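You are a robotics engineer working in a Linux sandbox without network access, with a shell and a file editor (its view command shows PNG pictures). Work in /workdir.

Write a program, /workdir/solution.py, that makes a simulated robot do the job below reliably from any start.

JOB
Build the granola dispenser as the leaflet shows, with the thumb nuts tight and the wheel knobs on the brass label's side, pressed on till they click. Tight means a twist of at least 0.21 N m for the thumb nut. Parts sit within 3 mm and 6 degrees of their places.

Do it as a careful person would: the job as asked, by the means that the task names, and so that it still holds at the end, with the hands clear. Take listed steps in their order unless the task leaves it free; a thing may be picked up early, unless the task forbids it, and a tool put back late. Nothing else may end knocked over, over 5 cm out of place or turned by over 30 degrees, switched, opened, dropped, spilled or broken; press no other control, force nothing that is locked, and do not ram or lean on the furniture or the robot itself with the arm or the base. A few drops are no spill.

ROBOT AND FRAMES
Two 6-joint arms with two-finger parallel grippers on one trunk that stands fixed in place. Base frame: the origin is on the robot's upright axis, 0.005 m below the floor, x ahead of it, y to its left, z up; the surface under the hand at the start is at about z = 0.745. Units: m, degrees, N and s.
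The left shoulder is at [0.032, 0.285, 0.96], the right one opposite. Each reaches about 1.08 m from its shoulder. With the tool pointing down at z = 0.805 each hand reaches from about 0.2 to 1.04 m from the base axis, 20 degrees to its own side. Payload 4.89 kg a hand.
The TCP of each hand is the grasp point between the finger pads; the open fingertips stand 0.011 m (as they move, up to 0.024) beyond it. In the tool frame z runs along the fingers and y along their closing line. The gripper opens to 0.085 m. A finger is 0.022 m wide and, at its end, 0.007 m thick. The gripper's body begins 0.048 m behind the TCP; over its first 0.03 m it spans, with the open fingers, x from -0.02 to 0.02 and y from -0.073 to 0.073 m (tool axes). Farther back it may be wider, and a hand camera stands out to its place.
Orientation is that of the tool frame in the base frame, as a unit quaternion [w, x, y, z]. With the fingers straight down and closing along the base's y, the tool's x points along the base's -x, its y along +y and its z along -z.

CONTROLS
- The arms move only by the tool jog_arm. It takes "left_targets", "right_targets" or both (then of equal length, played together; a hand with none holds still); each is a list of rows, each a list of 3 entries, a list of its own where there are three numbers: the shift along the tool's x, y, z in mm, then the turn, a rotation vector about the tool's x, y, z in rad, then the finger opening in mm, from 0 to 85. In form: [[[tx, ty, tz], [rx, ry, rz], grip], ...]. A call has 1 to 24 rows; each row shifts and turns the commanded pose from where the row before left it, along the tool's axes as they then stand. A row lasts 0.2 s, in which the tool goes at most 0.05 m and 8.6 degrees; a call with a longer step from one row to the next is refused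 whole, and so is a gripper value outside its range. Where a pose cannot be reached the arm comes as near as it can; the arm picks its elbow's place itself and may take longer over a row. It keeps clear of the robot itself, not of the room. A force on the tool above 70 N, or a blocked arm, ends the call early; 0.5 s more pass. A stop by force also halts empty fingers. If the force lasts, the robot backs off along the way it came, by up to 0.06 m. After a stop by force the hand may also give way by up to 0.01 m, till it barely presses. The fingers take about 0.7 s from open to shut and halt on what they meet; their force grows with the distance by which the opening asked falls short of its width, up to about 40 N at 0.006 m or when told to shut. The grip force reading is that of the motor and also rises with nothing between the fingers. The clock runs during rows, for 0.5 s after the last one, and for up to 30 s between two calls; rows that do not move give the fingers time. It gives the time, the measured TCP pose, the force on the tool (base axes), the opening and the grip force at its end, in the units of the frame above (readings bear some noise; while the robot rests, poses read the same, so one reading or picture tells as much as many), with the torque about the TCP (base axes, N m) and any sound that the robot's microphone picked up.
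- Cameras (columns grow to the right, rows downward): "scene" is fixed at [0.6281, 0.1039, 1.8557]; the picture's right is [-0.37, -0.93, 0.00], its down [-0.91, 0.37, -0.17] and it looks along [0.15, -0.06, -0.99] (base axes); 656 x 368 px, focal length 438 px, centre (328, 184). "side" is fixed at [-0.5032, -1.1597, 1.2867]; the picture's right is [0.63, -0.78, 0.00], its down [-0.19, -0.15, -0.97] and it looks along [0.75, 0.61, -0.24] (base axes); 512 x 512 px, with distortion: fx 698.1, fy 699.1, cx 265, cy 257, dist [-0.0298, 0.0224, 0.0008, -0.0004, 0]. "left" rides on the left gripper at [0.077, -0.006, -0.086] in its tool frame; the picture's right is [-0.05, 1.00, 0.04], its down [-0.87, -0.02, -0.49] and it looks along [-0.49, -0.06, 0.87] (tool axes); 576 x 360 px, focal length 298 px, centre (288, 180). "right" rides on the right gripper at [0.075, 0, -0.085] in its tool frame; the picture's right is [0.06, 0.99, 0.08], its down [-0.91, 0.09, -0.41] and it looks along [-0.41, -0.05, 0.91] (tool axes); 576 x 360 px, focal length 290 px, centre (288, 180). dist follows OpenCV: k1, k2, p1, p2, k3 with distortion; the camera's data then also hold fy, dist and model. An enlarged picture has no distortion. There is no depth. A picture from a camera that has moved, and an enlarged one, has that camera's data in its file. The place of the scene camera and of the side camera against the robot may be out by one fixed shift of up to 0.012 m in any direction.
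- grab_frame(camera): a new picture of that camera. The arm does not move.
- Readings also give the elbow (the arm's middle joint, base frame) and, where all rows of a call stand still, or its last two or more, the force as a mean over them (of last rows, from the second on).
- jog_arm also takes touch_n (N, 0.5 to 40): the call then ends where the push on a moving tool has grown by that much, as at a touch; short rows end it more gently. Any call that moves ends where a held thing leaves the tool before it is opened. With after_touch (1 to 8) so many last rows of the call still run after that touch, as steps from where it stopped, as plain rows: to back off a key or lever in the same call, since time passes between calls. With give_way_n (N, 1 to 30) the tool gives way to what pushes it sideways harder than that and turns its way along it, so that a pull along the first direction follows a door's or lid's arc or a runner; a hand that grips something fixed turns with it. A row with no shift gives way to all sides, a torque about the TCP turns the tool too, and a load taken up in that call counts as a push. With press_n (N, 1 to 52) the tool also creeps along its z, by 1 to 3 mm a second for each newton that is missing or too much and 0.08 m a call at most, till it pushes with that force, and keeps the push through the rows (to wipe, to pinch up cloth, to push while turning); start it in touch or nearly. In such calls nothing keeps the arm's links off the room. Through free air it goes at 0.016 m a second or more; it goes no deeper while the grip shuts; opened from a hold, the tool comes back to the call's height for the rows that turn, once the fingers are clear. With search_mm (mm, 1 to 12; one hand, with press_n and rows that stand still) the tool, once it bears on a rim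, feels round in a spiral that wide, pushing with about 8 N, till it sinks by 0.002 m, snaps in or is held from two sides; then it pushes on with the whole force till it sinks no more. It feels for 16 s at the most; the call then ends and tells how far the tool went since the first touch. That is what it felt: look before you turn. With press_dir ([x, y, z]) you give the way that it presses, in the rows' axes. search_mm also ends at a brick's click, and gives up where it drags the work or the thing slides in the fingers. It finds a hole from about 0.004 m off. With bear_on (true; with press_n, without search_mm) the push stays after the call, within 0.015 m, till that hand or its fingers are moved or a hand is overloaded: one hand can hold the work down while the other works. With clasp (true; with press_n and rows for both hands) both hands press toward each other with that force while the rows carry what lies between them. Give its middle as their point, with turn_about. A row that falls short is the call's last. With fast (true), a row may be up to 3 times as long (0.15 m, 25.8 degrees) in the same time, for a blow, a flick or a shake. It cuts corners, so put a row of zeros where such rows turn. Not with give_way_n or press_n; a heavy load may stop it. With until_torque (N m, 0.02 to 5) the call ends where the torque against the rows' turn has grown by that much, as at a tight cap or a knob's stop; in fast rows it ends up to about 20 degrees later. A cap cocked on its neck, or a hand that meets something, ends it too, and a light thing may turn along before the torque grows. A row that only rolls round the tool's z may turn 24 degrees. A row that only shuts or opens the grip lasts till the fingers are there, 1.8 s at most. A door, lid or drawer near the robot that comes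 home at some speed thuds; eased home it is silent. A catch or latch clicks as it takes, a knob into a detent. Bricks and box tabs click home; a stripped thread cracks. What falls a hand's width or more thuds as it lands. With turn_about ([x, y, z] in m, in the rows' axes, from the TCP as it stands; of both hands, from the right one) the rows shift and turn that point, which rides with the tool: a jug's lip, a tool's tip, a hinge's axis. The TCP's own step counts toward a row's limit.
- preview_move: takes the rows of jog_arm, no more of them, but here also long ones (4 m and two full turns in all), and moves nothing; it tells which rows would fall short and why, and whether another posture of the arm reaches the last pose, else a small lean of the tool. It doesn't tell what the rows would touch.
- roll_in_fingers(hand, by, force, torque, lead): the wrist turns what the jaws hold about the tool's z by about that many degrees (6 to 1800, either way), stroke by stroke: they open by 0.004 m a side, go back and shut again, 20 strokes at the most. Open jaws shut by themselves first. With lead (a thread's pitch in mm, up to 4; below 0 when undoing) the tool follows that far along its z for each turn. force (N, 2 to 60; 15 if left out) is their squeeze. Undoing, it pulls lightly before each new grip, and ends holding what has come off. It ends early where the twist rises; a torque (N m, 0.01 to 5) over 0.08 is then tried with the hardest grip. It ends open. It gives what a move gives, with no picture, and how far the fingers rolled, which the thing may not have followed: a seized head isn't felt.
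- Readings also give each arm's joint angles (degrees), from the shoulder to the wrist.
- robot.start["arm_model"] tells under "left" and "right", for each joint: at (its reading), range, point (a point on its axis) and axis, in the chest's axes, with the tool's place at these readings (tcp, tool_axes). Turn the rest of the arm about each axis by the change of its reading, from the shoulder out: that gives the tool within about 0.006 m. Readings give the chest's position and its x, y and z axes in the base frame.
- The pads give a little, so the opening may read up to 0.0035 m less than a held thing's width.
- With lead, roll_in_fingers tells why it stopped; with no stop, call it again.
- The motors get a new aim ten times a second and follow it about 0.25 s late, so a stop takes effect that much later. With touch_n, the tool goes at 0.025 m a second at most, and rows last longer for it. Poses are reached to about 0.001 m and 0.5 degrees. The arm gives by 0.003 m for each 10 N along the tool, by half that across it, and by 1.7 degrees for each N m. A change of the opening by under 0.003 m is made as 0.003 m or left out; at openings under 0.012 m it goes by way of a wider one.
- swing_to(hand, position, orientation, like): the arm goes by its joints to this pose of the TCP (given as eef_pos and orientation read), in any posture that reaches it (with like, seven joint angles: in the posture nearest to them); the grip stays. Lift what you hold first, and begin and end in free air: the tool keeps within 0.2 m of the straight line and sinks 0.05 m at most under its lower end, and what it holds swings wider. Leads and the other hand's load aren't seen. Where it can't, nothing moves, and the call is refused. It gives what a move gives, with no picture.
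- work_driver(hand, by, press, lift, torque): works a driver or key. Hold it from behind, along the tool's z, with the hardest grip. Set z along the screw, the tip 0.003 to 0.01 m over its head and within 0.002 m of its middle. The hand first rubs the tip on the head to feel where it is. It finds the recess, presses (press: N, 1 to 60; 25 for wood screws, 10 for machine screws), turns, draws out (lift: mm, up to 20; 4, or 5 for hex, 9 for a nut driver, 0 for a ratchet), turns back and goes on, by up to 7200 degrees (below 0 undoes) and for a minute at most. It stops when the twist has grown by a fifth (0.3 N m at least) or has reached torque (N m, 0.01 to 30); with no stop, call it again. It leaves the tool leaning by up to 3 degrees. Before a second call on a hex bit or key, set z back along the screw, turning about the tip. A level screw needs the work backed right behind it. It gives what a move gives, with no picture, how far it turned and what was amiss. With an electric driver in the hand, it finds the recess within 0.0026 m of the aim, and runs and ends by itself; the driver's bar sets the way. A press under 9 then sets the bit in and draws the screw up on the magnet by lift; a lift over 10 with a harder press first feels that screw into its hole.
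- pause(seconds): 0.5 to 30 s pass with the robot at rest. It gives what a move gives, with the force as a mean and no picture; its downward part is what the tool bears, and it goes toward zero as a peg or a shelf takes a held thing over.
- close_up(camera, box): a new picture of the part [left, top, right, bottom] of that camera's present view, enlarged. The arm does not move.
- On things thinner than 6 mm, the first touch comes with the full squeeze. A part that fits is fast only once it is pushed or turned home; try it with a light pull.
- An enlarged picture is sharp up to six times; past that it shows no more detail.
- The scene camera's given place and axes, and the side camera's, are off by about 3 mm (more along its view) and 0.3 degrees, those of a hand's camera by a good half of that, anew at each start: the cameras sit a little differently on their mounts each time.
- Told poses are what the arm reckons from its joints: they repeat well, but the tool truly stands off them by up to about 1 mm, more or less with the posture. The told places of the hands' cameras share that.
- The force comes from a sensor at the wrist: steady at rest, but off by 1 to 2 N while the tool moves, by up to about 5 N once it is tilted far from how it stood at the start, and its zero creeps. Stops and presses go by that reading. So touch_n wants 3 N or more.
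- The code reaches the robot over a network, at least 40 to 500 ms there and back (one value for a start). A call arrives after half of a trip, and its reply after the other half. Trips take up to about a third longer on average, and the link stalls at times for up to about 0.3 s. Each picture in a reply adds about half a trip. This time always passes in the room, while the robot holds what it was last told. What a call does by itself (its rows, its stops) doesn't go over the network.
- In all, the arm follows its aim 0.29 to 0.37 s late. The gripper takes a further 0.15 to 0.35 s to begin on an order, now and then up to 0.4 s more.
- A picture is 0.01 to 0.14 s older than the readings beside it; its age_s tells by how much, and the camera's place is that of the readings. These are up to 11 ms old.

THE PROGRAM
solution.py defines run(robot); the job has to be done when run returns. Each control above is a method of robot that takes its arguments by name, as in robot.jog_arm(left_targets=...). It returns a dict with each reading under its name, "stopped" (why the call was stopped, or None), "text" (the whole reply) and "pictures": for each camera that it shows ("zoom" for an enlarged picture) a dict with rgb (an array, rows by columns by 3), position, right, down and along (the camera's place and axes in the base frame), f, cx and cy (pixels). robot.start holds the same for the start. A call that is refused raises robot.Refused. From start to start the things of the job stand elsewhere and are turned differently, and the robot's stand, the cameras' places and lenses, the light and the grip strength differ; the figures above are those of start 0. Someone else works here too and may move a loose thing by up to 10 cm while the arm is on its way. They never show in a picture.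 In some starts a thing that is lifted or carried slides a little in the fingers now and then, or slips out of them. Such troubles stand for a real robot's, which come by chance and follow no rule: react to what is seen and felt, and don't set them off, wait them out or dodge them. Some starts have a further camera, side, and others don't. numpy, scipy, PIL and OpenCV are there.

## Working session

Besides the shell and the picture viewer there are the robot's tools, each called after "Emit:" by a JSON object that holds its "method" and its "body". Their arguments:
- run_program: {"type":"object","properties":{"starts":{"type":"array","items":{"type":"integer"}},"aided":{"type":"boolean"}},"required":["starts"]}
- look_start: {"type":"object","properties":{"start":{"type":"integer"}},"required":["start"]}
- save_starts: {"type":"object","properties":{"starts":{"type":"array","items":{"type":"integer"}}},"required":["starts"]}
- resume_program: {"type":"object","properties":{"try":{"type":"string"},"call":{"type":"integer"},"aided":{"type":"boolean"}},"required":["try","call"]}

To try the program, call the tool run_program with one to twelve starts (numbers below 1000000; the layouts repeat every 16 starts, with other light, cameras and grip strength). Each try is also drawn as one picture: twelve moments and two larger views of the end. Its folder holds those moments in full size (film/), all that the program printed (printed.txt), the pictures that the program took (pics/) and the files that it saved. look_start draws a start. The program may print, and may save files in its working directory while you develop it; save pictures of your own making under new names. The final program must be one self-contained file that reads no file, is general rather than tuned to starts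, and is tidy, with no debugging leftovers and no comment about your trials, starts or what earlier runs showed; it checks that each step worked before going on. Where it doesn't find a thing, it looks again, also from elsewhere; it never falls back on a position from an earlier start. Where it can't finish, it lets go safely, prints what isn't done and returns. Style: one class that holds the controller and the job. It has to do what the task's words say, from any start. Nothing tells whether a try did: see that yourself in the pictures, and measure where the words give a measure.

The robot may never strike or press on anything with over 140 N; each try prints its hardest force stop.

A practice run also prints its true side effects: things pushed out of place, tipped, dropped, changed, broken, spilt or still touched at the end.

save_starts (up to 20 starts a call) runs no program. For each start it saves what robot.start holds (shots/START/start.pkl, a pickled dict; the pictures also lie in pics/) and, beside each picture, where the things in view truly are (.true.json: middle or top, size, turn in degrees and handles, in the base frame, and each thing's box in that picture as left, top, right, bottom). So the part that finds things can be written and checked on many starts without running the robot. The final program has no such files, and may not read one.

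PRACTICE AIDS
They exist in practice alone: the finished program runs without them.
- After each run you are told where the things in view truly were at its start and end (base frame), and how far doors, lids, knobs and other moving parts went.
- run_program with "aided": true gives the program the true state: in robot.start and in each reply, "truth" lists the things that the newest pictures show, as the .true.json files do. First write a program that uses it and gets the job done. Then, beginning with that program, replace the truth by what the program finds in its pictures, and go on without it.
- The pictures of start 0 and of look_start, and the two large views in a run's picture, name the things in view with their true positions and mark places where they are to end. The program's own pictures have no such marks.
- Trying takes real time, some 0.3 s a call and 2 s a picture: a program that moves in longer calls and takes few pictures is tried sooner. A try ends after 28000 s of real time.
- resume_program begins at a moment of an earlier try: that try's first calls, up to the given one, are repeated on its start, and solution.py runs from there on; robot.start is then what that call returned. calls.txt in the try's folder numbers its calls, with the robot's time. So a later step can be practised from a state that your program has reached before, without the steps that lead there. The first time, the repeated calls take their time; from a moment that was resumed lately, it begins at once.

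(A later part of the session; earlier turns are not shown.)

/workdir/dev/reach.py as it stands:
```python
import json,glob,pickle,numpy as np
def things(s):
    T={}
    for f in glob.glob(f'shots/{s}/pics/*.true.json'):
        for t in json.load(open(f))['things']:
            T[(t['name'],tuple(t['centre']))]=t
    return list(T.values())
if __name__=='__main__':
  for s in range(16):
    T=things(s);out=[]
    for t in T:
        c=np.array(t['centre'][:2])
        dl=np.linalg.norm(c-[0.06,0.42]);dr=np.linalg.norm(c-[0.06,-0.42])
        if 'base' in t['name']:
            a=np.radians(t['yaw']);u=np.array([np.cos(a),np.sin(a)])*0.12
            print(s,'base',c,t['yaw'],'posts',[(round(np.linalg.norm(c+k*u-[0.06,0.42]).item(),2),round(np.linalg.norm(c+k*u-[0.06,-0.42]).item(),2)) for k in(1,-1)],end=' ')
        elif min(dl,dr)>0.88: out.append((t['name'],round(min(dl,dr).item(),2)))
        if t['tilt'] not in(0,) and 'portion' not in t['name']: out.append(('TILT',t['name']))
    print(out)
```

```bash
cd /workdir && cat src/25_survey.py; cat dev/syn.py dev/sall.sh dev/sm.py dev/mk.sh dev/full.py
```

```text
    # ------------------------------------------------------------------------ surveying the table

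    def mosaic(self, camera):
        """A camera's whole view, put together from enlarged pictures where it shows the work area."""
        times = 2 if camera in HANDS else 4
        picture = self.call("grab_frame", camera=camera)["pictures"][camera]
        whole = self.view(camera, picture)
        (width, height), tile = whole.size, whole.size // times
        image = cv2.resize(np.asarray(picture["rgb"], np.float32), None, fx=times, fy=times)
        area = np.mgrid[0.45:1.2:0.02, -0.85:0.85:0.02, self.table:self.table:1j].reshape(3, -1).T
        wanted = (self.pixels(whole, carry(inv(whole.pose), area)) // tile).tolist()
        for column, row in itertools.product(range(times), repeat=2):
            if [column, row] in wanted:
                frame = [int(value) for value in (*tile * (column, row), *tile * (column + 1, row + 1))]
                zoom = self.call("close_up", camera=camera, box=frame)["pictures"]["zoom"]
                image[row * height:(row + 1) * height, column * width:(column + 1) * width] = zoom["rgb"]
        return self.view(camera, dict(picture, rgb=image, **{key: picture[key] * times for key in ("f", "cx", "cy")}))

    @staticmethod
    def flatten(view, frame, size, step):
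        """The view as it falls on a frame's x-y plane, with columns along x and rows along y; NaN where it ends."""
        lens = np.array([[view.f, 0, view.centre[0]], [0, view.f, view.centre[1]], [0, 0, 1]])
        plane = (inv(view.pose) @ frame)[:3, [0, 1, 3]] * [step, step, 1]
        return cv2.warpPerspective(view.image, lens @ plane, (round(size[0] / step), round(size[1] / step)),
                                   flags=cv2.WARP_INVERSE_MAP | cv2.INTER_LINEAR, borderValue=(np.nan,) * 3)

    def level_maps(self, view, height):
        """The edge maps of the work area, in hundredths, for edges at some height over the table."""
        if height not in view.levels:
            flat = self.flatten(view, AREA @ shift(z=self.table + height), AREA_SIZE, CELL / 2)
            view.levels[height] = np.rint(100 * self.edge_maps(flat)[:, ::2, ::2]).astype(np.int8)
        return view.levels[height]

    def candidates(self, view, kind, rest):
        """The poses in the work area at which the upper edges of a part that rests in some way suit a view best, and how well."""
        shape, above = DRAWINGS[kind], 100 * rest[2, :3]
        points, along = map(np.concatenate, zip(self.edges[kind], flanks(shape, above, 1.6 * MM)))
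        shown = ~hides(shape, points, above) & (np.abs(along @ rest[2, :3]) < 0.9)
        shown &= ~inside(shape, points + 0.3 * MM * (np.array([(1, 1, 3), (1, -1, 3), (-1, 1, 3), (-1, -1, 3)]) @ rest[:3, :3])[:, None]).any(0)
        chosen = np.flatnonzero(shown)[np.linspace(0, shown.sum() - 1, 90).astype(int)]
        points, along = carry(self.sized(rest), points[chosen]), along[chosen] @ rest[:3, :3].T
        levels, lengthwise = np.round(points[:, 2] / (5 * MM)) * 5 * MM, np.abs(along[:, 0]) > np.abs(along[:, 1])
        rows, columns = self.level_maps(view, levels[0]).shape[1:]
        best, turns = np.zeros((rows, columns), np.float32), np.zeros((rows, columns))
        step = np.degrees(3 * MM / np.abs(points[:, :2]).max())
        for angle in np.arange(0, self.period(kind, rest), step):
            offsets = np.round(carry(turn("z", angle), points)[:, :2] / CELL).astype(int)
            directions = np.round((heading(along.T) + angle) / 22.5).astype(int) % 8
            sums = np.zeros((2, rows + 200, columns + 200), np.int16)
            for (x, y), level, direction, group in zip(100 - offsets, levels, directions, lengthwise):
                sums[int(group), y:y + rows, x:x + columns] += self.level_maps(view, level)[direction]
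            score = np.minimum(*sums[:, 100:-100, 100:-100] / np.float32(100 * np.bincount(lengthwise))[:, None, None])
            turns[score > best], best = angle, np.maximum(best, score)
        for _ in range(8):
            _, score, _, (column, row) = cv2.minMaxLoc(best)
            cv2.circle(best, (column, row), int(0.02 / CELL), 0, -1)
            yield score, AREA @ shift(column * CELL, row * CELL, self.table) @ turn("z", turns[row, column]) @ rest

    def coloured(self, view, kind, pose):
        """How nearly, from 0 to 1, the view shows a part's colour at a pose."""
        half, *ranges = COLOURS[kind]
        points = np.array([(a, b, 1) for a, b in itertools.product((-1, 0, 1), repeat=2) if a or b]) * half * MM
        red, green, blue = np.median(self.sample(view.image, self.pixels(view, carry(inv(view.pose) @ self.sized(pose), points))), 0)
        total = red + green + blue
        values = np.array([(red - blue) / (total + 30), (green - red) / (total + 30), total / 3])
        return np.exp(-(((values - np.clip(values, *zip(*ranges))) / (0.07, 0.07, 40)) ** 2).sum())

    def spot(self, view, kind):
        """The likeliest pose in a view for a part that stands clear of the known things, and how likely it is."""
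        found = [(None, 0.0)]
        for score, rough in self.candidates(view, kind, next(self.rests(kind))):
            thing = SimpleNamespace(kind=kind, pose=rough)
            clear = self.leeway(thing, rough) > -2 * MM and self.unclaimed(rough)
            for flip in FLIPS.get(kind, [0]) if clear else ():
                pose, share = self.refine([view], kind, rough @ turn("z", flip), (3, 3, 2, 0.05, 0.05, 3),
                                          self.screens(thing), shift(*rough[:3, 3]), (4, 3, 2, 1.5))
                found.append((pose, score * share * self.coloured(view, kind, pose)))
                pose[2, 3] = rough[2, 3]
        return best_of(found)

    def unexplained(self, view):
        """A view without what is unchanged since the survey, and without the known things (of flat ones, their edges)."""
        known = np.zeros(view.image.shape[:2], np.uint8)
        for thing in self.standing():
            to_camera = inv(view.pose) @ self.sized(thing.pose)
            if thing.kind in ("base", "bridge", "dish"):
                points = self.outline(view, thing.kind, self.sized(thing.pose))[0]
                known[tuple(self.pixels(view, carry(to_camera, points)).astype(int).T[::-1])] = 1
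            else:
                where = self.pixels(view, carry(to_camera, self.corners[thing.kind]))
                cv2.fillConvexPoly(known, cv2.convexHull(where.astype(np.int32)), 1)
        blank = cv2.distanceTransform(1 - known, cv2.DIST_L2, 3) < 0.003 * view.f / (view.pose[2, 3] - self.table)
        if view.camera == "scene":
            change = (np.abs(view.image - self.backdrop) / (view.image + self.backdrop + 40)).max(2)
            blank |= cv2.dilate(cv2.blur(change, (15, 15)), np.ones((41, 41))) < 0.06
        return SimpleNamespace(**vars(view) | dict(image=np.where(blank[..., None], np.float32("nan"), view.image), levels={}))

    def likeliest(self, view, kind, found, count):
        """Of scored poses, the few best that lie apart; the part's colour speaks for a pose."""
        chosen = []
        for merit, pose in sorted(((score * max(0.4, self.coloured(view, kind, pose)), pose) for score, pose in found),
                                  key=lambda one: -one[0]):
            if merit > SPOTTED / 2 and all(np.linalg.norm(self.middle(kind, pose) - self.middle(kind, one)) > 0.035 for one in chosen):
                note('suspect', round(merit, 2), self.middle(kind, pose))
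                chosen.append(pose)
        return chosen[:count]

    def suspects(self, view, thing):
        """The likeliest poses in a view for a part that may have fallen over, or onto something near where it was lost."""
        kind, rest_of_view = thing.kind, self.unexplained(view)
        for pose in self.likeliest(view, kind, [one for rest in self.rests(kind) for one in self.candidates(rest_of_view, kind, rest)], 3):
            middle = self.middle(kind, pose)
            lifts = np.outer(np.arange(0.15, 0, -0.003), unit(view.pose[:3, 3] - middle))
            balls = np.c_[middle + lifts, np.full(len(lifts), 0.8 * (middle[2] - self.table))]
            yield shift(*next((lift for lift, ball in zip(lifts, balls) if self.room_around(ball[None], self.standing()) < 0), [0])) @ pose
        bodies = [carry(self.sized(one.pose), self.corners[one.kind]) for one in self.standing() if one.kind in GRIPS]
        tops = {round(body[:, 2].max() - self.table, 2) for body in bodies if cdist(body[:, :2], [thing.pose[:2, 3]]).min() < 0.1}
        perched = [(score, pose) for top, rest in itertools.product(tops, self.rests(kind))
                   for score, pose in self.candidates(view, kind, shift(z=top) @ rest) if abs(self.leeway(thing, pose)) < 0.008
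                   and self.unclaimed(pose) and self.in_sight(view.pose, thing, self.middle(kind, pose)[None])]
        yield from self.likeliest(view, kind, perched, 2)

    def unclaimed(self, pose):
        """Whether no known thing stands at a pose."""
        return all(gap(one.pose, pose)[0] > 0.02 for one in self.standing())

    def find(self, view, thing):
        """Looks for a lost thing in a view: on the dispenser if it was there, and else anywhere on the table."""
        if thing.kind == "leaflet":
            thing.pose, share = self.locate(view, "leaflet", shift(1.05, 0.25, self.table), 0.55, 35, height=3, coarse=6)
            thing.lost = share < 0.25
            return
        if thing.side is not None and thing.pose is not None:
            reach, swing, coarse = (0.14, 45, 2.5) if thing.kind == "base" else (0.005, 3, 1.5)
            pose, share = self.locate(view, thing.kind, thing.pose, reach, swing, self.screens(thing), coarse=coarse)
            thing.lost = share < 0.6
            if thing.kind == "base" and not thing.lost:
                self.follow(pose @ inv(thing.pose))
        if not thing.lost:
            return
        pose, merit = self.spot(view, thing.kind)
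        note('spot', thing.kind, round(merit, 2))
        if thing.pose is not None and thing.kind != "base":
            for pose in itertools.chain([pose] * int(merit > SPOTTED), self.suspects(view, thing)):
                suspect = SimpleNamespace(kind=thing.kind, pose=pose)
                if self.examine(suspect) and self.unclaimed(suspect.pose):
                    thing.pose, thing.side, thing.lost = suspect.pose, None, False
                    return
        elif merit > SPOTTED:
            if thing.pose is None:
                thing.pose, thing.side = pose, 0 if thing.kind == "base" else None
            else:
                self.follow(pose @ turn("z", 180 * (pose[:3, 0] @ thing.pose[:3, 0] < 0)) @ inv(thing.pose))
            thing.lost = False

    def overviews(self):
        """Views of the table: from the scene camera, and then from the hands' cameras at several places."""
        for hand in HANDS:
            self.park(hand)
        yield self.mosaic("scene")
        for (x, y, lean), hand in itertools.product(OVERVIEWS, HANDS):
            pose = self.viewpoint(hand, np.array([x, y * SIDE[hand], self.table]), 0, lean, 0.5)
            self.park(self.other(hand))
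            if self.free(hand, pose):
                self.travel(hand, pose)
                yield self.mosaic(hand)

    def find_lost(self):
        """Looks for all lost things, from as many places as that takes."""
        for view in self.overviews() if any(thing.lost for thing in self.things) else ():
            for thing in self.things:
                if thing.lost:
                    self.find(view, thing)
            if not any(thing.lost for thing in self.things):
                return
        for thing in self.things:
            if thing.lost:
                raise RuntimeError(f"a {thing.kind} is nowhere to be seen")

    def survey(self):
        """Finds all things, their size and the table's height."""
        for hand in HANDS:
            calibrated = self.calibrate(hand)
            self.park(hand)
            if not calibrated:
                self.calibrate(hand)
        view, merits = self.mosaic("scene"), {}
        self.things, self.backdrop = [], view.image
        for self.scale in (0.935, 0.957, 0.98, 1.0):
            merits[self.scale] = self.spot(view, "bridge")[1]
        self.scale = max(merits, key=merits.get)
        self.things = [SimpleNamespace(kind=kind, pose=None, side=None, lost=True, in_hand=None, hold=None)
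                       for kind in ("leaflet", *COLOURS) for _ in range(1 if kind in ("leaflet", "base", "bridge") else 2)]
        for thing in self.things:
            self.find(view, thing)
        self.find_lost()
        bridge = self.loose("bridge")[0]
        self.measure(bridge)
        seen, share = self.locate(view, "bridge", bridge.pose, 0.025, 2, height=10, coarse=2)
        if share > 0.6:
            self.lens_error["scene"] = inv(view.told) @ shift(*(bridge.pose - seen)[:3, 3]) @ view.pose
        note('scene error', pp(self.lens_error["scene"]), self.scale, self.table)
        for thing in self.things:
            thing.pose, thing.lost = (thing.pose, False) if thing is bridge else (None, True)
        self.find_lost()
        outlines = [carry(self.sized(thing.pose), self.corners[thing.kind]) for thing in self.things if thing.kind != "leaflet"]
        self.bounds = ConvexHull(np.concatenate(outlines)[:, :2]).equations
        return True

    def label_contrast(self, face):
        """How much brighter the middle of one of the base's long sides is than the rest; None if it can't be seen."""
        base = self.part("base")
        strip = np.array([(x, -70.2, z) for x in range(-70, 71, 2) for z in (5, 7, 9)]) * MM
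        points = carry(self.sized(base.pose @ face), strip)
        for lean, aside, hand in itertools.product((45, 35, 25), (0, 25, -25, 50, -50), sorted(HANDS, key=self.parked)):
            pose = self.viewpoint(hand, points.mean(0), heading((base.pose @ face)[:3, 1]) + aside, lean, 0.28)
            if self.in_sight(pose @ self.mount[hand], base, points) and self.free(hand, pose, 0.03, alone=True):
                self.park(self.other(hand))
                self.travel(hand, pose)
                self.confirm(hand, base, 0.012, 3)
                points = carry(self.sized(base.pose @ face), strip)
                view = self.snap(hand, points)
                red = self.sample(view.image, self.pixels(view, carry(inv(view.pose), points)))[:, 0]
                along = np.abs(strip[:, 0]) / MM
                return np.median(red[along < 38]) / np.median(red[along > 44])
        return None

    def read_label(self):
        """Turns the base's frame so that the brass label lies on its -y side."""
        base = self.part("base")
        near, far = sorted((np.eye(4), turn("z", 180)), key=lambda face: -(base.pose @ face)[0, 1])
        here = self.label_contrast(near)
        there = self.label_contrast(far) if here is None or here < 1.5 else 1.0
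        note('label', here, there)
        if here is None and there is None:
            raise RuntimeError("the brass label can't be seen")
        base.pose = base.pose @ (near if (here or 1.3) > (there or 1.3) else far)
        return True
"""kinematic run of the whole job on random layouts"""
import sys; sys.path.insert(0,'/workdir/dev')
MAIN=__name__=='__main__'; __name__='x'
exec(open('/workdir/dev/kin.py').read())
LAY=pickle.load(open('/workdir/dev/lay.pkl','rb'))
FAR=dict(dish=0.97,chute=1.08,wheel=1.03,hopper=1.09,lid=1.03,nut=0.96,knob=0.96)
class Syn(Kin):
    def __init__(self,seed):
        s=seed%16; rng=np.random.default_rng(seed); U=rng.uniform
        st=pickle.load(open(f'/workdir/shots/{s}/start.pkl','rb')); r=FakeRobot(); r.start=st; r.Refused=KeyboardInterrupt
        self.P={}; self.J={}; self.W={h:0.085 for h in HANDS}; self.state=st
        for h in HANDS: self.P[h]=DispenserBuilder.tool(self,h); self.J[h]=DispenserBuilder.joints(self,h)
        DispenserBuilder.__init__(self,r); self.rows=0; self.want=0
        self.scale,self.table,th=LAY[s]; self.scale=U(0.935,1.0)
        mk=lambda k,p: SimpleNamespace(kind=k,pose=p,side=0 if k=='base' else None,lost=False,in_hand=None,hold=None)
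        a=heading(th[-1][1][:3,0]); F=turn('z',a); Q=carry(inv(F),np.array([p[:3,3] for k,p in th[:-1]]))
        cx,cy=(Q[:,0].min()+Q[:,0].max())/2,(Q[:,1].min()+Q[:,1].max())/2
        while True:
            self.things=[mk('leaflet',th[-1][1])]
            for k in ['base','bridge']+[k for k in FAR for _ in (0,1)]:
                for _ in range(300):
                    if k=='base':
                        yaw=rng.choice([0,180,-90,-90,90])+U(-28,28); x=cx+(U(0.0,0.13) if abs(wrap(yaw+90))>45 else U(-0.03,0.06)); y=cy+U(-0.08,0.08)
                    elif k=='bridge': yaw=90+U(-20,20); x=cx+U(-0.2,-0.08); y=cy+U(-0.15,0.15)
                    else:
                        yaw=U(0,360); x=cx+U(-0.21,0.21); y=cy+U(0,0.5)*(1 if len(self.things)%2 else -1)
                        if k=='wheel' and rng.random()<0.6: yaw=-90+rng.normal()*25
                    t=mk(k,F@shift(x,y,self.table)@turn('z',yaw)@self.at(z=RESTING[k]))
                    if min(np.linalg.norm(t.pose[:2,3]-SHOULDER[h][:2]) for h in HANDS)>FAR.get(k,0.97): continue
                    fp=lambda t: carry(self.sized(t.pose),self.corners[t.kind])[:,:2]
                    if all(cdist(fp(t),fp(o)).min()>0.015 for o in self.things) and self.leeway(t,t.pose)>0.015: self.things.append(t); break
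                else: break
            else: break
        self.things=self.things[1:]+self.things[:1]
        self.bounds=ConvexHull(np.concatenate([carry(self.sized(t.pose),self.corners[t.kind]) for t in self.things[:-1]])[:,:2]).equations
    def find_lost(self):
        if any(t.lost for t in self.things):
            for t in self.things: t.lost=False
            for h in HANDS: self.park(h)
    def jog(self,h,poses,still=0,**o):
        worst=1
        for p in poses:
            j=arm_joints(h,p)
            if j is not None and self.check: worst=min(worst,self.room(h,j,self.span(h),self.standing()))
        if worst<-0.0012: OUT.append('HIT%.0f@%s'%(worst*1000,'/'.join(sys._getframe(i).f_code.co_name for i in (3,2,1))))
        return Kin.jog(self,h,poses,still,**o)
    check=True
    def squeeze(self,side):
        self.check=False
        try: super().squeeze(side)
        finally: self.check=True
    def draw_near(self):
        self.check=False
        try: return super().draw_near()
        finally: self.check=True
    def snap(self,h,points=None): return SimpleNamespace(image=np.ones((9,9,3),np.float32),f=1,centre=np.zeros(2),pose=np.eye(4))
    def draw(self,path):
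        col=dict(base=(0,0,200),bridge=(120,120,120),dish=(200,0,0),chute=(0,0,0),wheel=(0,140,255),hopper=(0,160,0),lid=(160,160,0),nut=(0,200,200),knob=(200,0,200),leaflet=(180,180,180))
        im=np.full((400,800,3),255,np.uint8); px=lambda p: np.c_[400-p[:,1]*460,(1.33-p[:,0])*460].astype(np.int32)
        for t in self.things: cv2.polylines(im,[cv2.convexHull(px(carry(self.sized(t.pose),self.corners[t.kind])))],True,col[t.kind],1)
        cv2.polylines(im,[px(carry(self.part('base').pose,np.array([[-.04,-.07,0],[.04,-.07,0]])))],False,(0,200,255),3)
        cv2.line(im,(400,0),(400,400),(220,220,220)); cv2.imwrite(path,im)
    def go(self,until=None):
        for h in HANDS: self.park(h)
        if len(self.look_round(self.loose('bridge')[0],((0,5,0.38),(0,-15,0.24),(0,40,0.26))))<3: OUT.append('FEWVIEWS')
        if all([self.label_contrast(f) is None for f in (np.eye(4),turn('z',180))]): OUT.append('NOLABEL')
        for st in self.steps():
            if st[0]==until: return
            if not st[0].startswith(('sec','mak')): OUT.append('|'+st[0].replace('first ','')[:2])
            if not self.attempt(*st[1:]): OUT.append('FAIL '+st[0]); return False
        self.clear_off(); return True
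if MAIN:
  for s in eval(sys.argv[1]):
    k=Syn(s); t0=time.time(); OUT.clear()
    try: ok=k.go()
    except Exception as e:
        import traceback; ok=False; OUT.append('CRASH '+traceback.format_exc()[-300:].replace('\n',' '))
    if not ok: k.draw(f'/tmp/syn_{s}.png')
    builtins.print(s,'ok' if ok else 'BAD',' '.join(OUT).replace(' 0.0 | 0.00 0.00','').replace('Trying again: ',''),'t',round(time.time()-t0),flush=True)
cd /workdir; export OMP_NUM_THREADS=1
python3 dev/syn.py "list($1)[0::2]" > /tmp/s0 2>&1 & python3 dev/syn.py "list($1)[1::2]" > /tmp/s1 2>&1; wait
cat /tmp/s0 /tmp/s1 | sort -n > /tmp/sall; echo "$(grep -c ' ok ' /tmp/sall) of $(wc -l < /tmp/sall)"
import cv2,numpy as np,re,sys
why={int(l.split()[0]):(re.search('FAIL (.*) t',l) or [0,'crash'])[1] for f in ('/tmp/s0','/tmp/s1') for l in open(f) if 'BAD' in l}
T=[]
for s in (eval(sys.argv[1]) if len(sys.argv)>1 else sorted(why)):
    im=cv2.resize(cv2.erode(cv2.imread(f'/tmp/syn_{s}.png'),np.ones((2,2))),(400,200),interpolation=cv2.INTER_AREA); cv2.putText(im,f'{s} {why.get(s)}',(240,15),0,0.5,(0,0,0)); cv2.rectangle(im,(0,0),(399,199),(0,0,0)); T.append(im)
while len(T)%4: T.append(T[0]*0)
cv2.imwrite('/tmp/m.png',np.vstack([np.hstack(T[i:i+4]) for i in range(0,len(T),4)]))
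#!/bin/bash
# usage: mk.sh script.py [checkpoint]
cd /workdir; cat src/*.py dev/harness.py > solution.py
if [ -n "$2" ]; then echo "STATE='$(cat $2)'" >> solution.py; else echo "STATE=None" >> solution.py; fi
cat $1 >> solution.py; python3 -m py_compile solution.py
class Full(Dev):
    def attempt(self, step, *a):
        ok = super().attempt(step, *a)
        note('STEP', step.__name__, a, ok, self.state['time_s'], 'cpu', round(time.process_time()))
        self.checkpoint(f'{step.__name__} {a}')
        return ok
def run(robot):
    d = Full(robot, STATE)
    if STATE:
        d.survey = d.read_label = lambda: True
        d.survey.__name__ = 'skip'
    d.build()
```

```bash
cd /workdir && rm -rf dev/src_034pre && cp -r src dev/src_034pre && cat dev/ed.py dev/kin.py dev/kall.sh && cp /tmp/sall /tmp/sall_base 2>/dev/null; grep BAD /tmp/sall_base | cut -c1-330
```

```text
def sub(path, old, new, count=1):
    p='/workdir/'+path; s=open(p).read()
    assert old in s, ('missing', old[:60])
    assert count!=1 or s.count(old)==1, ('ambiguous', old[:60])
    open(p,'w').write(s.replace(old,new))
def between(path, a, b, new):
    p='/workdir/'+path; s=open(p).read()
    i=s.index(a); j=s.index(b,i+1) if b else len(s)
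    open(p,'w').write(s[:i]+new+s[j:])
exec(open('/workdir/dev/off.py').read())
from reach import things
cv2.setNumThreads(1)
OUT=[]
def note(*a):
    if a[0]=='plan cost': OUT.append(f"{a[2][0]}{a[4]}:{a[1]:.1f}{'' if a[-1] else 'S'}")
    if a[0]=='draw': OUT.append('DRAW '+a[1]+' %.3f>%.3f t%d'%a[2:])
def print(*a,**k): OUT.append('!!'+' '.join(map(str,a)))
class Kin(DispenserBuilder):
    def __init__(self,s):
        st=pickle.load(open(f'shots/{s}/start.pkl','rb')); r=FakeRobot(); r.start=st; r.Refused=KeyboardInterrupt
        self.P={}; self.J={}; self.W={h:0.085 for h in HANDS}; self.state=st
        for h in HANDS: self.P[h]=DispenserBuilder.tool(self,h); self.J[h]=DispenserBuilder.joints(self,h)
        super().__init__(r); self.from_truth(things(s)); self.rows=0; self.want=0
        self.bounds=ConvexHull(np.concatenate([carry(self.sized(t.pose),self.corners[t.kind]) for t in self.things])[:,:2]).equations
        L=SimpleNamespace(kind='leaflet',pose=None,side=None,lost=True); self.find(self.view('scene',st['pictures']['scene']),L); self.things.append(L); L.lost=False
    def tool(self,h): return self.P[h]
    def joints(self,h): return self.J[h]
    def width(self,h): return self.W[h]
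    def jog(self,h,poses,still=0,**o):
        for p in poses:
            j=arm_joints(h,p); self.rows+=1
            if j is None:
                if 'IK' not in OUT[-1:]: OUT.append('IK')
            else: self.J[h]=j
            self.P[h]=self.aim[h]=p
        self.W[h]=self.opening[h] or self.want
        if self.opening[h]==0.055: self.snaps+=1; self.W[h]=0.08
        return dict(stopped=None,text='')
    def pick(self,t,g): self.want=g.hold.width; super().pick(t,g)
    def look_at(self,h,t,*a):
        lens=self.lenses[h]
        v=SimpleNamespace(pose=self.tool(h)@self.mount[h],f=lens['f'],centre=np.array([lens['cx'],lens['cy']]),size=np.array([576,360]),screens=[(finger_screen(self.width(h)),self.tool(h))])
        n=len(self.outline(v,t.kind,self.sized(t.pose),self.screens(t))[0])
        if n<45: OUT.append(f'({t.kind} {n}pts)')
        return True
    def look_in_hand(self,h): pass
    def insert(self,h,seat): self.advance(h,seat,self.short(h,seat)); return True
    slip_on=work_down=insert
    def screw_on(self,h,seat):
        self.insert(h,seat); j=self.J[h].copy(); m=1
        for a in range(-170,171,20):
            j[5]=a; b=arm_balls(h,j,0.04)[32:]; m=min(m,self.room_around(b,self.standing()))
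        if m<0.03: OUT.append('sweep %.3f'%m)
        return True
    def set_down(self,h,pose):
        t=self.held[h]; self.travel(h,shift(z=0.025)@pose@inv(t.in_hand)); self.advance(h,shift(),0.025); self.release(h,pose)
if __name__=='__main__':
  for s in eval(sys.argv[1]):
    k=Kin(s); t0=time.time(); OUT.clear()
    for h in HANDS: k.park(h)
    for st in k.steps():
        if not st[0].startswith('sec'): OUT.append('|'+st[0].replace('first ','')[:2])
        try:
            for _ in range(4):
                if st[1](*st[2:]): break
            else: OUT.append('LOOP'); break
        except RuntimeError as e: OUT.append('FAIL '+str(e)); break
    builtins.print(s,' '.join(OUT),'rows',k.rows,'t',round(time.time()-t0),flush=True)
cd /workdir; export OMP_NUM_THREADS=1; (timeout 570 python3 dev/kin.py "range(0,16,2)" > /tmp/k0 2>&1 & timeout 570 python3 dev/kin.py "range(1,16,2)" > /tmp/k1 2>&1; wait); cat /tmp/k0 /tmp/k1 | sort -n | sed 's/ 0.0 | 0.00 0.00//; s/|ma |/|/g'
10 BAD |di r-20:2.9 l-20:15.0S l-20:1.1 |br l-10:0.8 |dr DRAW [103.1 -24.8 -10.00] 0.121>0.042 t-10 |nu !!no arm can bring a nut to its place. !!no arm can bring a nut to its place. !!no arm can bring a nut to its place. FAIL first nut t 26
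13 BAD |di l38:4.4 r-10:4.0S l0:2.2 |br l-10:0.6 |dr DRAW [87.3 4.7 30.00] 0.188>0.080 t-10 |nu !!no arm can bring a nut to its place. !!no arm can bring a nut to its place. !!no arm can bring a nut to its place. FAIL first nut t 20
20 BAD |di r-10:0.5 l-30:5.7S l-20:0.7 |br r-10:1.8 |dr DRAW [174.9 -3.1 10.00] 0.182>0.000 t-10 |nu r-10:3.9S r0:1.8 l-10:4.9S l0:1.9 |ch l-10:0.7 r0:1.7 |wh r0:0.4 l0:1.5 |kn l60:3.4 l-45:3.7 !!the left arm has no room. l-45:4.9 !!the left arm has no room. l-45:4.9 !!the left arm has no room. l-45:4.9 FAIL second knob t 33
24 BAD |di r-10:0.8 l-20:2.4 |br l-10:1.1 |dr |nu l-10:4.0S l0:1.8 r0:4.3 |ch r-10:0.6 r-10:0.8 |wh r0:0.5 !!no arm can bring a wheel to its place. !!no arm can bring a wheel to its place. !!no arm can bring a wheel to its place. FAIL second wheel t 20
25 BAD |di l20:1.2 l-20:1.2 |br l0:0.9 |dr DRAW [111.8 156.2 -0.00] 0.174>0.001 t0 |nu l0:2.6 l0:3.8 r-38:15.1S |ch l0:1.4 l0:0.2 |wh l0:0.6 l0:0.8 |kn !!no arm can bring a knob to its place. !!no arm can bring a knob to its place. !!no arm can bring a knob to its place. FAIL first knob t 32
27 BAD |di l0:0.2 r-20:6.4 !!the right arm has no room. r-20:6.4 !!the right arm has no room. r-20:6.4 !!the right arm has no room. r-20:6.4 FAIL second dish t 6
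35 BAD |di r-20:1.8 r-20:1.9 |br r-20:3.4 |dr DRAW [78.5 74.5 20.00] 0.214>0.133 t-30 |nu r0:2.5 l0:4.6S r0:3.0 r38:3.9S |ch r0:0.4 r0:0.4 |wh r0:0.8 r-20:1.0 |kn !!no arm can bring a knob to its place. !!no arm can bring a knob to its place. !!no arm can bring a knob to its place. FAIL first knob t 46
41 BAD |di l0:0.6 l10:0.9 |br l0:0.8 |dr DRAW [-57.3 188.8 -0.00] 0.183>0.000 t0 |nu l0:1.5 l0:1.5 |ch l-20:1.0 r-30:2.9 |wh l0:1.9 r0:2.3 |kn !!no arm can bring a knob to its place. !!no arm can bring a knob to its place. !!no arm can bring a knob to its place. FAIL first knob t 38
44 BAD |di r-20:1.2 l10:4.4S r-20:2.4 |br r-20:1.5 |dr DRAW [-236.7 75.1 0.00] 0.220>0.088 t-20 |nu r0:1.9 r-10:4.0S r0:1.9 |ch r0:0.3 r-10:0.4 |wh r0:0.7 r0:0.8 |kn !!no arm can bring a knob to its place. !!no arm can bring a knob to its place. !!no arm can bring a knob to its place. FAIL first knob t 36
49 BAD |di l-20:1.1 r0:3.6S l0:1.8 |br l-20:1.4 |dr DRAW [30.7 13.4 20.00] 0.215>0.172 t-20 |nu !!no arm can bring a nut to its place. !!no arm can bring a nut to its place. !!no arm can bring a nut to its place. FAIL first nut t 31
62 BAD |di l-10:0.7 l-20:1.1 |br l0:0.6 |dr DRAW [-25.3 -22.0 -0.00] 0.030>0.000 t0 |nu l0:1.7 r-20:5.0S l0:2.9 |ch l0:0.5 r-20:1.9 |wh l0:1.9 r-20:4.4S l0:1.7 |kn l60:3.0 l60:3.3 |ho l0:0.5 l-38:3.0 |li l-20:3.4 !!no arm can bring a lid to its place. !!no arm can bring a lid to its place. !!no arm can bring a lid to its place. 
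77 BAD |di r30:4.1 l-20:15.4S l0:0.8 |br l0:0.7 |dr |nu l0:1.6 r0:3.7 |ch l0:1.3 r-30:2.7 |wh l0:2.1 !!no arm can bring a wheel to its place. !!no arm can bring a wheel to its place. !!no arm can bring a wheel to its place. FAIL second wheel t 17
79 BAD |di r0:0.6 l-20:2.1 |br l-30:2.0 |dr DRAW [39.9 129.8 -10.00] 0.135>0.000 t0 |nu r0:1.5 r0:1.5 |ch r0:0.2 r-30:1.5 |wh r0:0.9 l0:3.2S l10:0.8 |kn l0:2.1S l0:2.0S l0:2.0S l0:2.0S l0:2.0S l0:2.0S l0:2.0S l0:2.0S l0:2.0S l0:2.0S l0:2.0S l0:2.0S l0:2.0S l0:2.0S FAIL first knob t 127
101 BAD |di l0:0.3 r-20:14.7S l10:1.8 |br !!no arm can bring a bridge to its place. !!no arm can bring a bridge to its place. !!no arm can bring a bridge to its place. FAIL bridge t 17
105 BAD |di l0:0.6 l-10:0.9 |br l0:0.8 |dr DRAW [1.5 167.7 -0.00] 0.164>0.000 t0 |nu l0:1.7 r0:4.5 |ch l0:1.5 r-30:2.9 |wh l0:2.0 l-30:1.3 |kn !!no arm can bring a knob to its place. !!no arm can bring a knob to its place. !!no arm can bring a knob to its place. FAIL first knob t 32
107 BAD |di l-10:1.0 !!no arm can bring a dish to its place. !!no arm can bring a dish to its place. !!no arm can bring a dish to its place. FAIL second dish t 3
109 BAD |di l-10:1.9 r-20:2.0 |br r-30:1.6 |dr DRAW [81.9 -37.3 -0.00] 0.086>0.000 t-30 |nu l0:2.9 l0:1.7 |ch l0:0.6 r-45:6.9S r-38:3.0 |wh l0:1.6 l-20:1.0 |kn l60:3.5 l45:3.9 !!the left arm has no room. l45:5.1 !!the left arm has no room. l45:5.1 !!the left arm has no room. l45:5.1 FAIL second knob t 29
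111 BAD |di r0:1.8 r-10:0.8 |br r-10:0.9 |dr DRAW [-15.0 -30.0 0.00] 0.029>0.000 t-10 |nu r0:1.9 l0:3.1 |ch l-20:0.9 l-20:1.6 |wh r20:2.1 !!no arm can bring a wheel to its place. !!no arm can bring a wheel to its place. !!no arm can bring a wheel to its place. FAIL second wheel t 18
114 BAD |di l0:0.7 l-20:1.8 |br l0:0.6 |dr DRAW [20.1 26.8 40.00] 0.151>0.059 t0 |nu !!no arm can bring a nut to its place. !!no arm can bring a nut to its place. !!no arm can bring a nut to its place. FAIL first nut t 25
115 BAD |di r-10:0.2 r-20:0.8 |br r-10:0.4 |dr DRAW [5.3 61.6 -10.00] 0.133>0.114 t-10 |nu !!no arm can bring a nut to its place. !!no arm can bring a nut to its place. !!no arm can bring a nut to its place. FAIL first nut t 26
```

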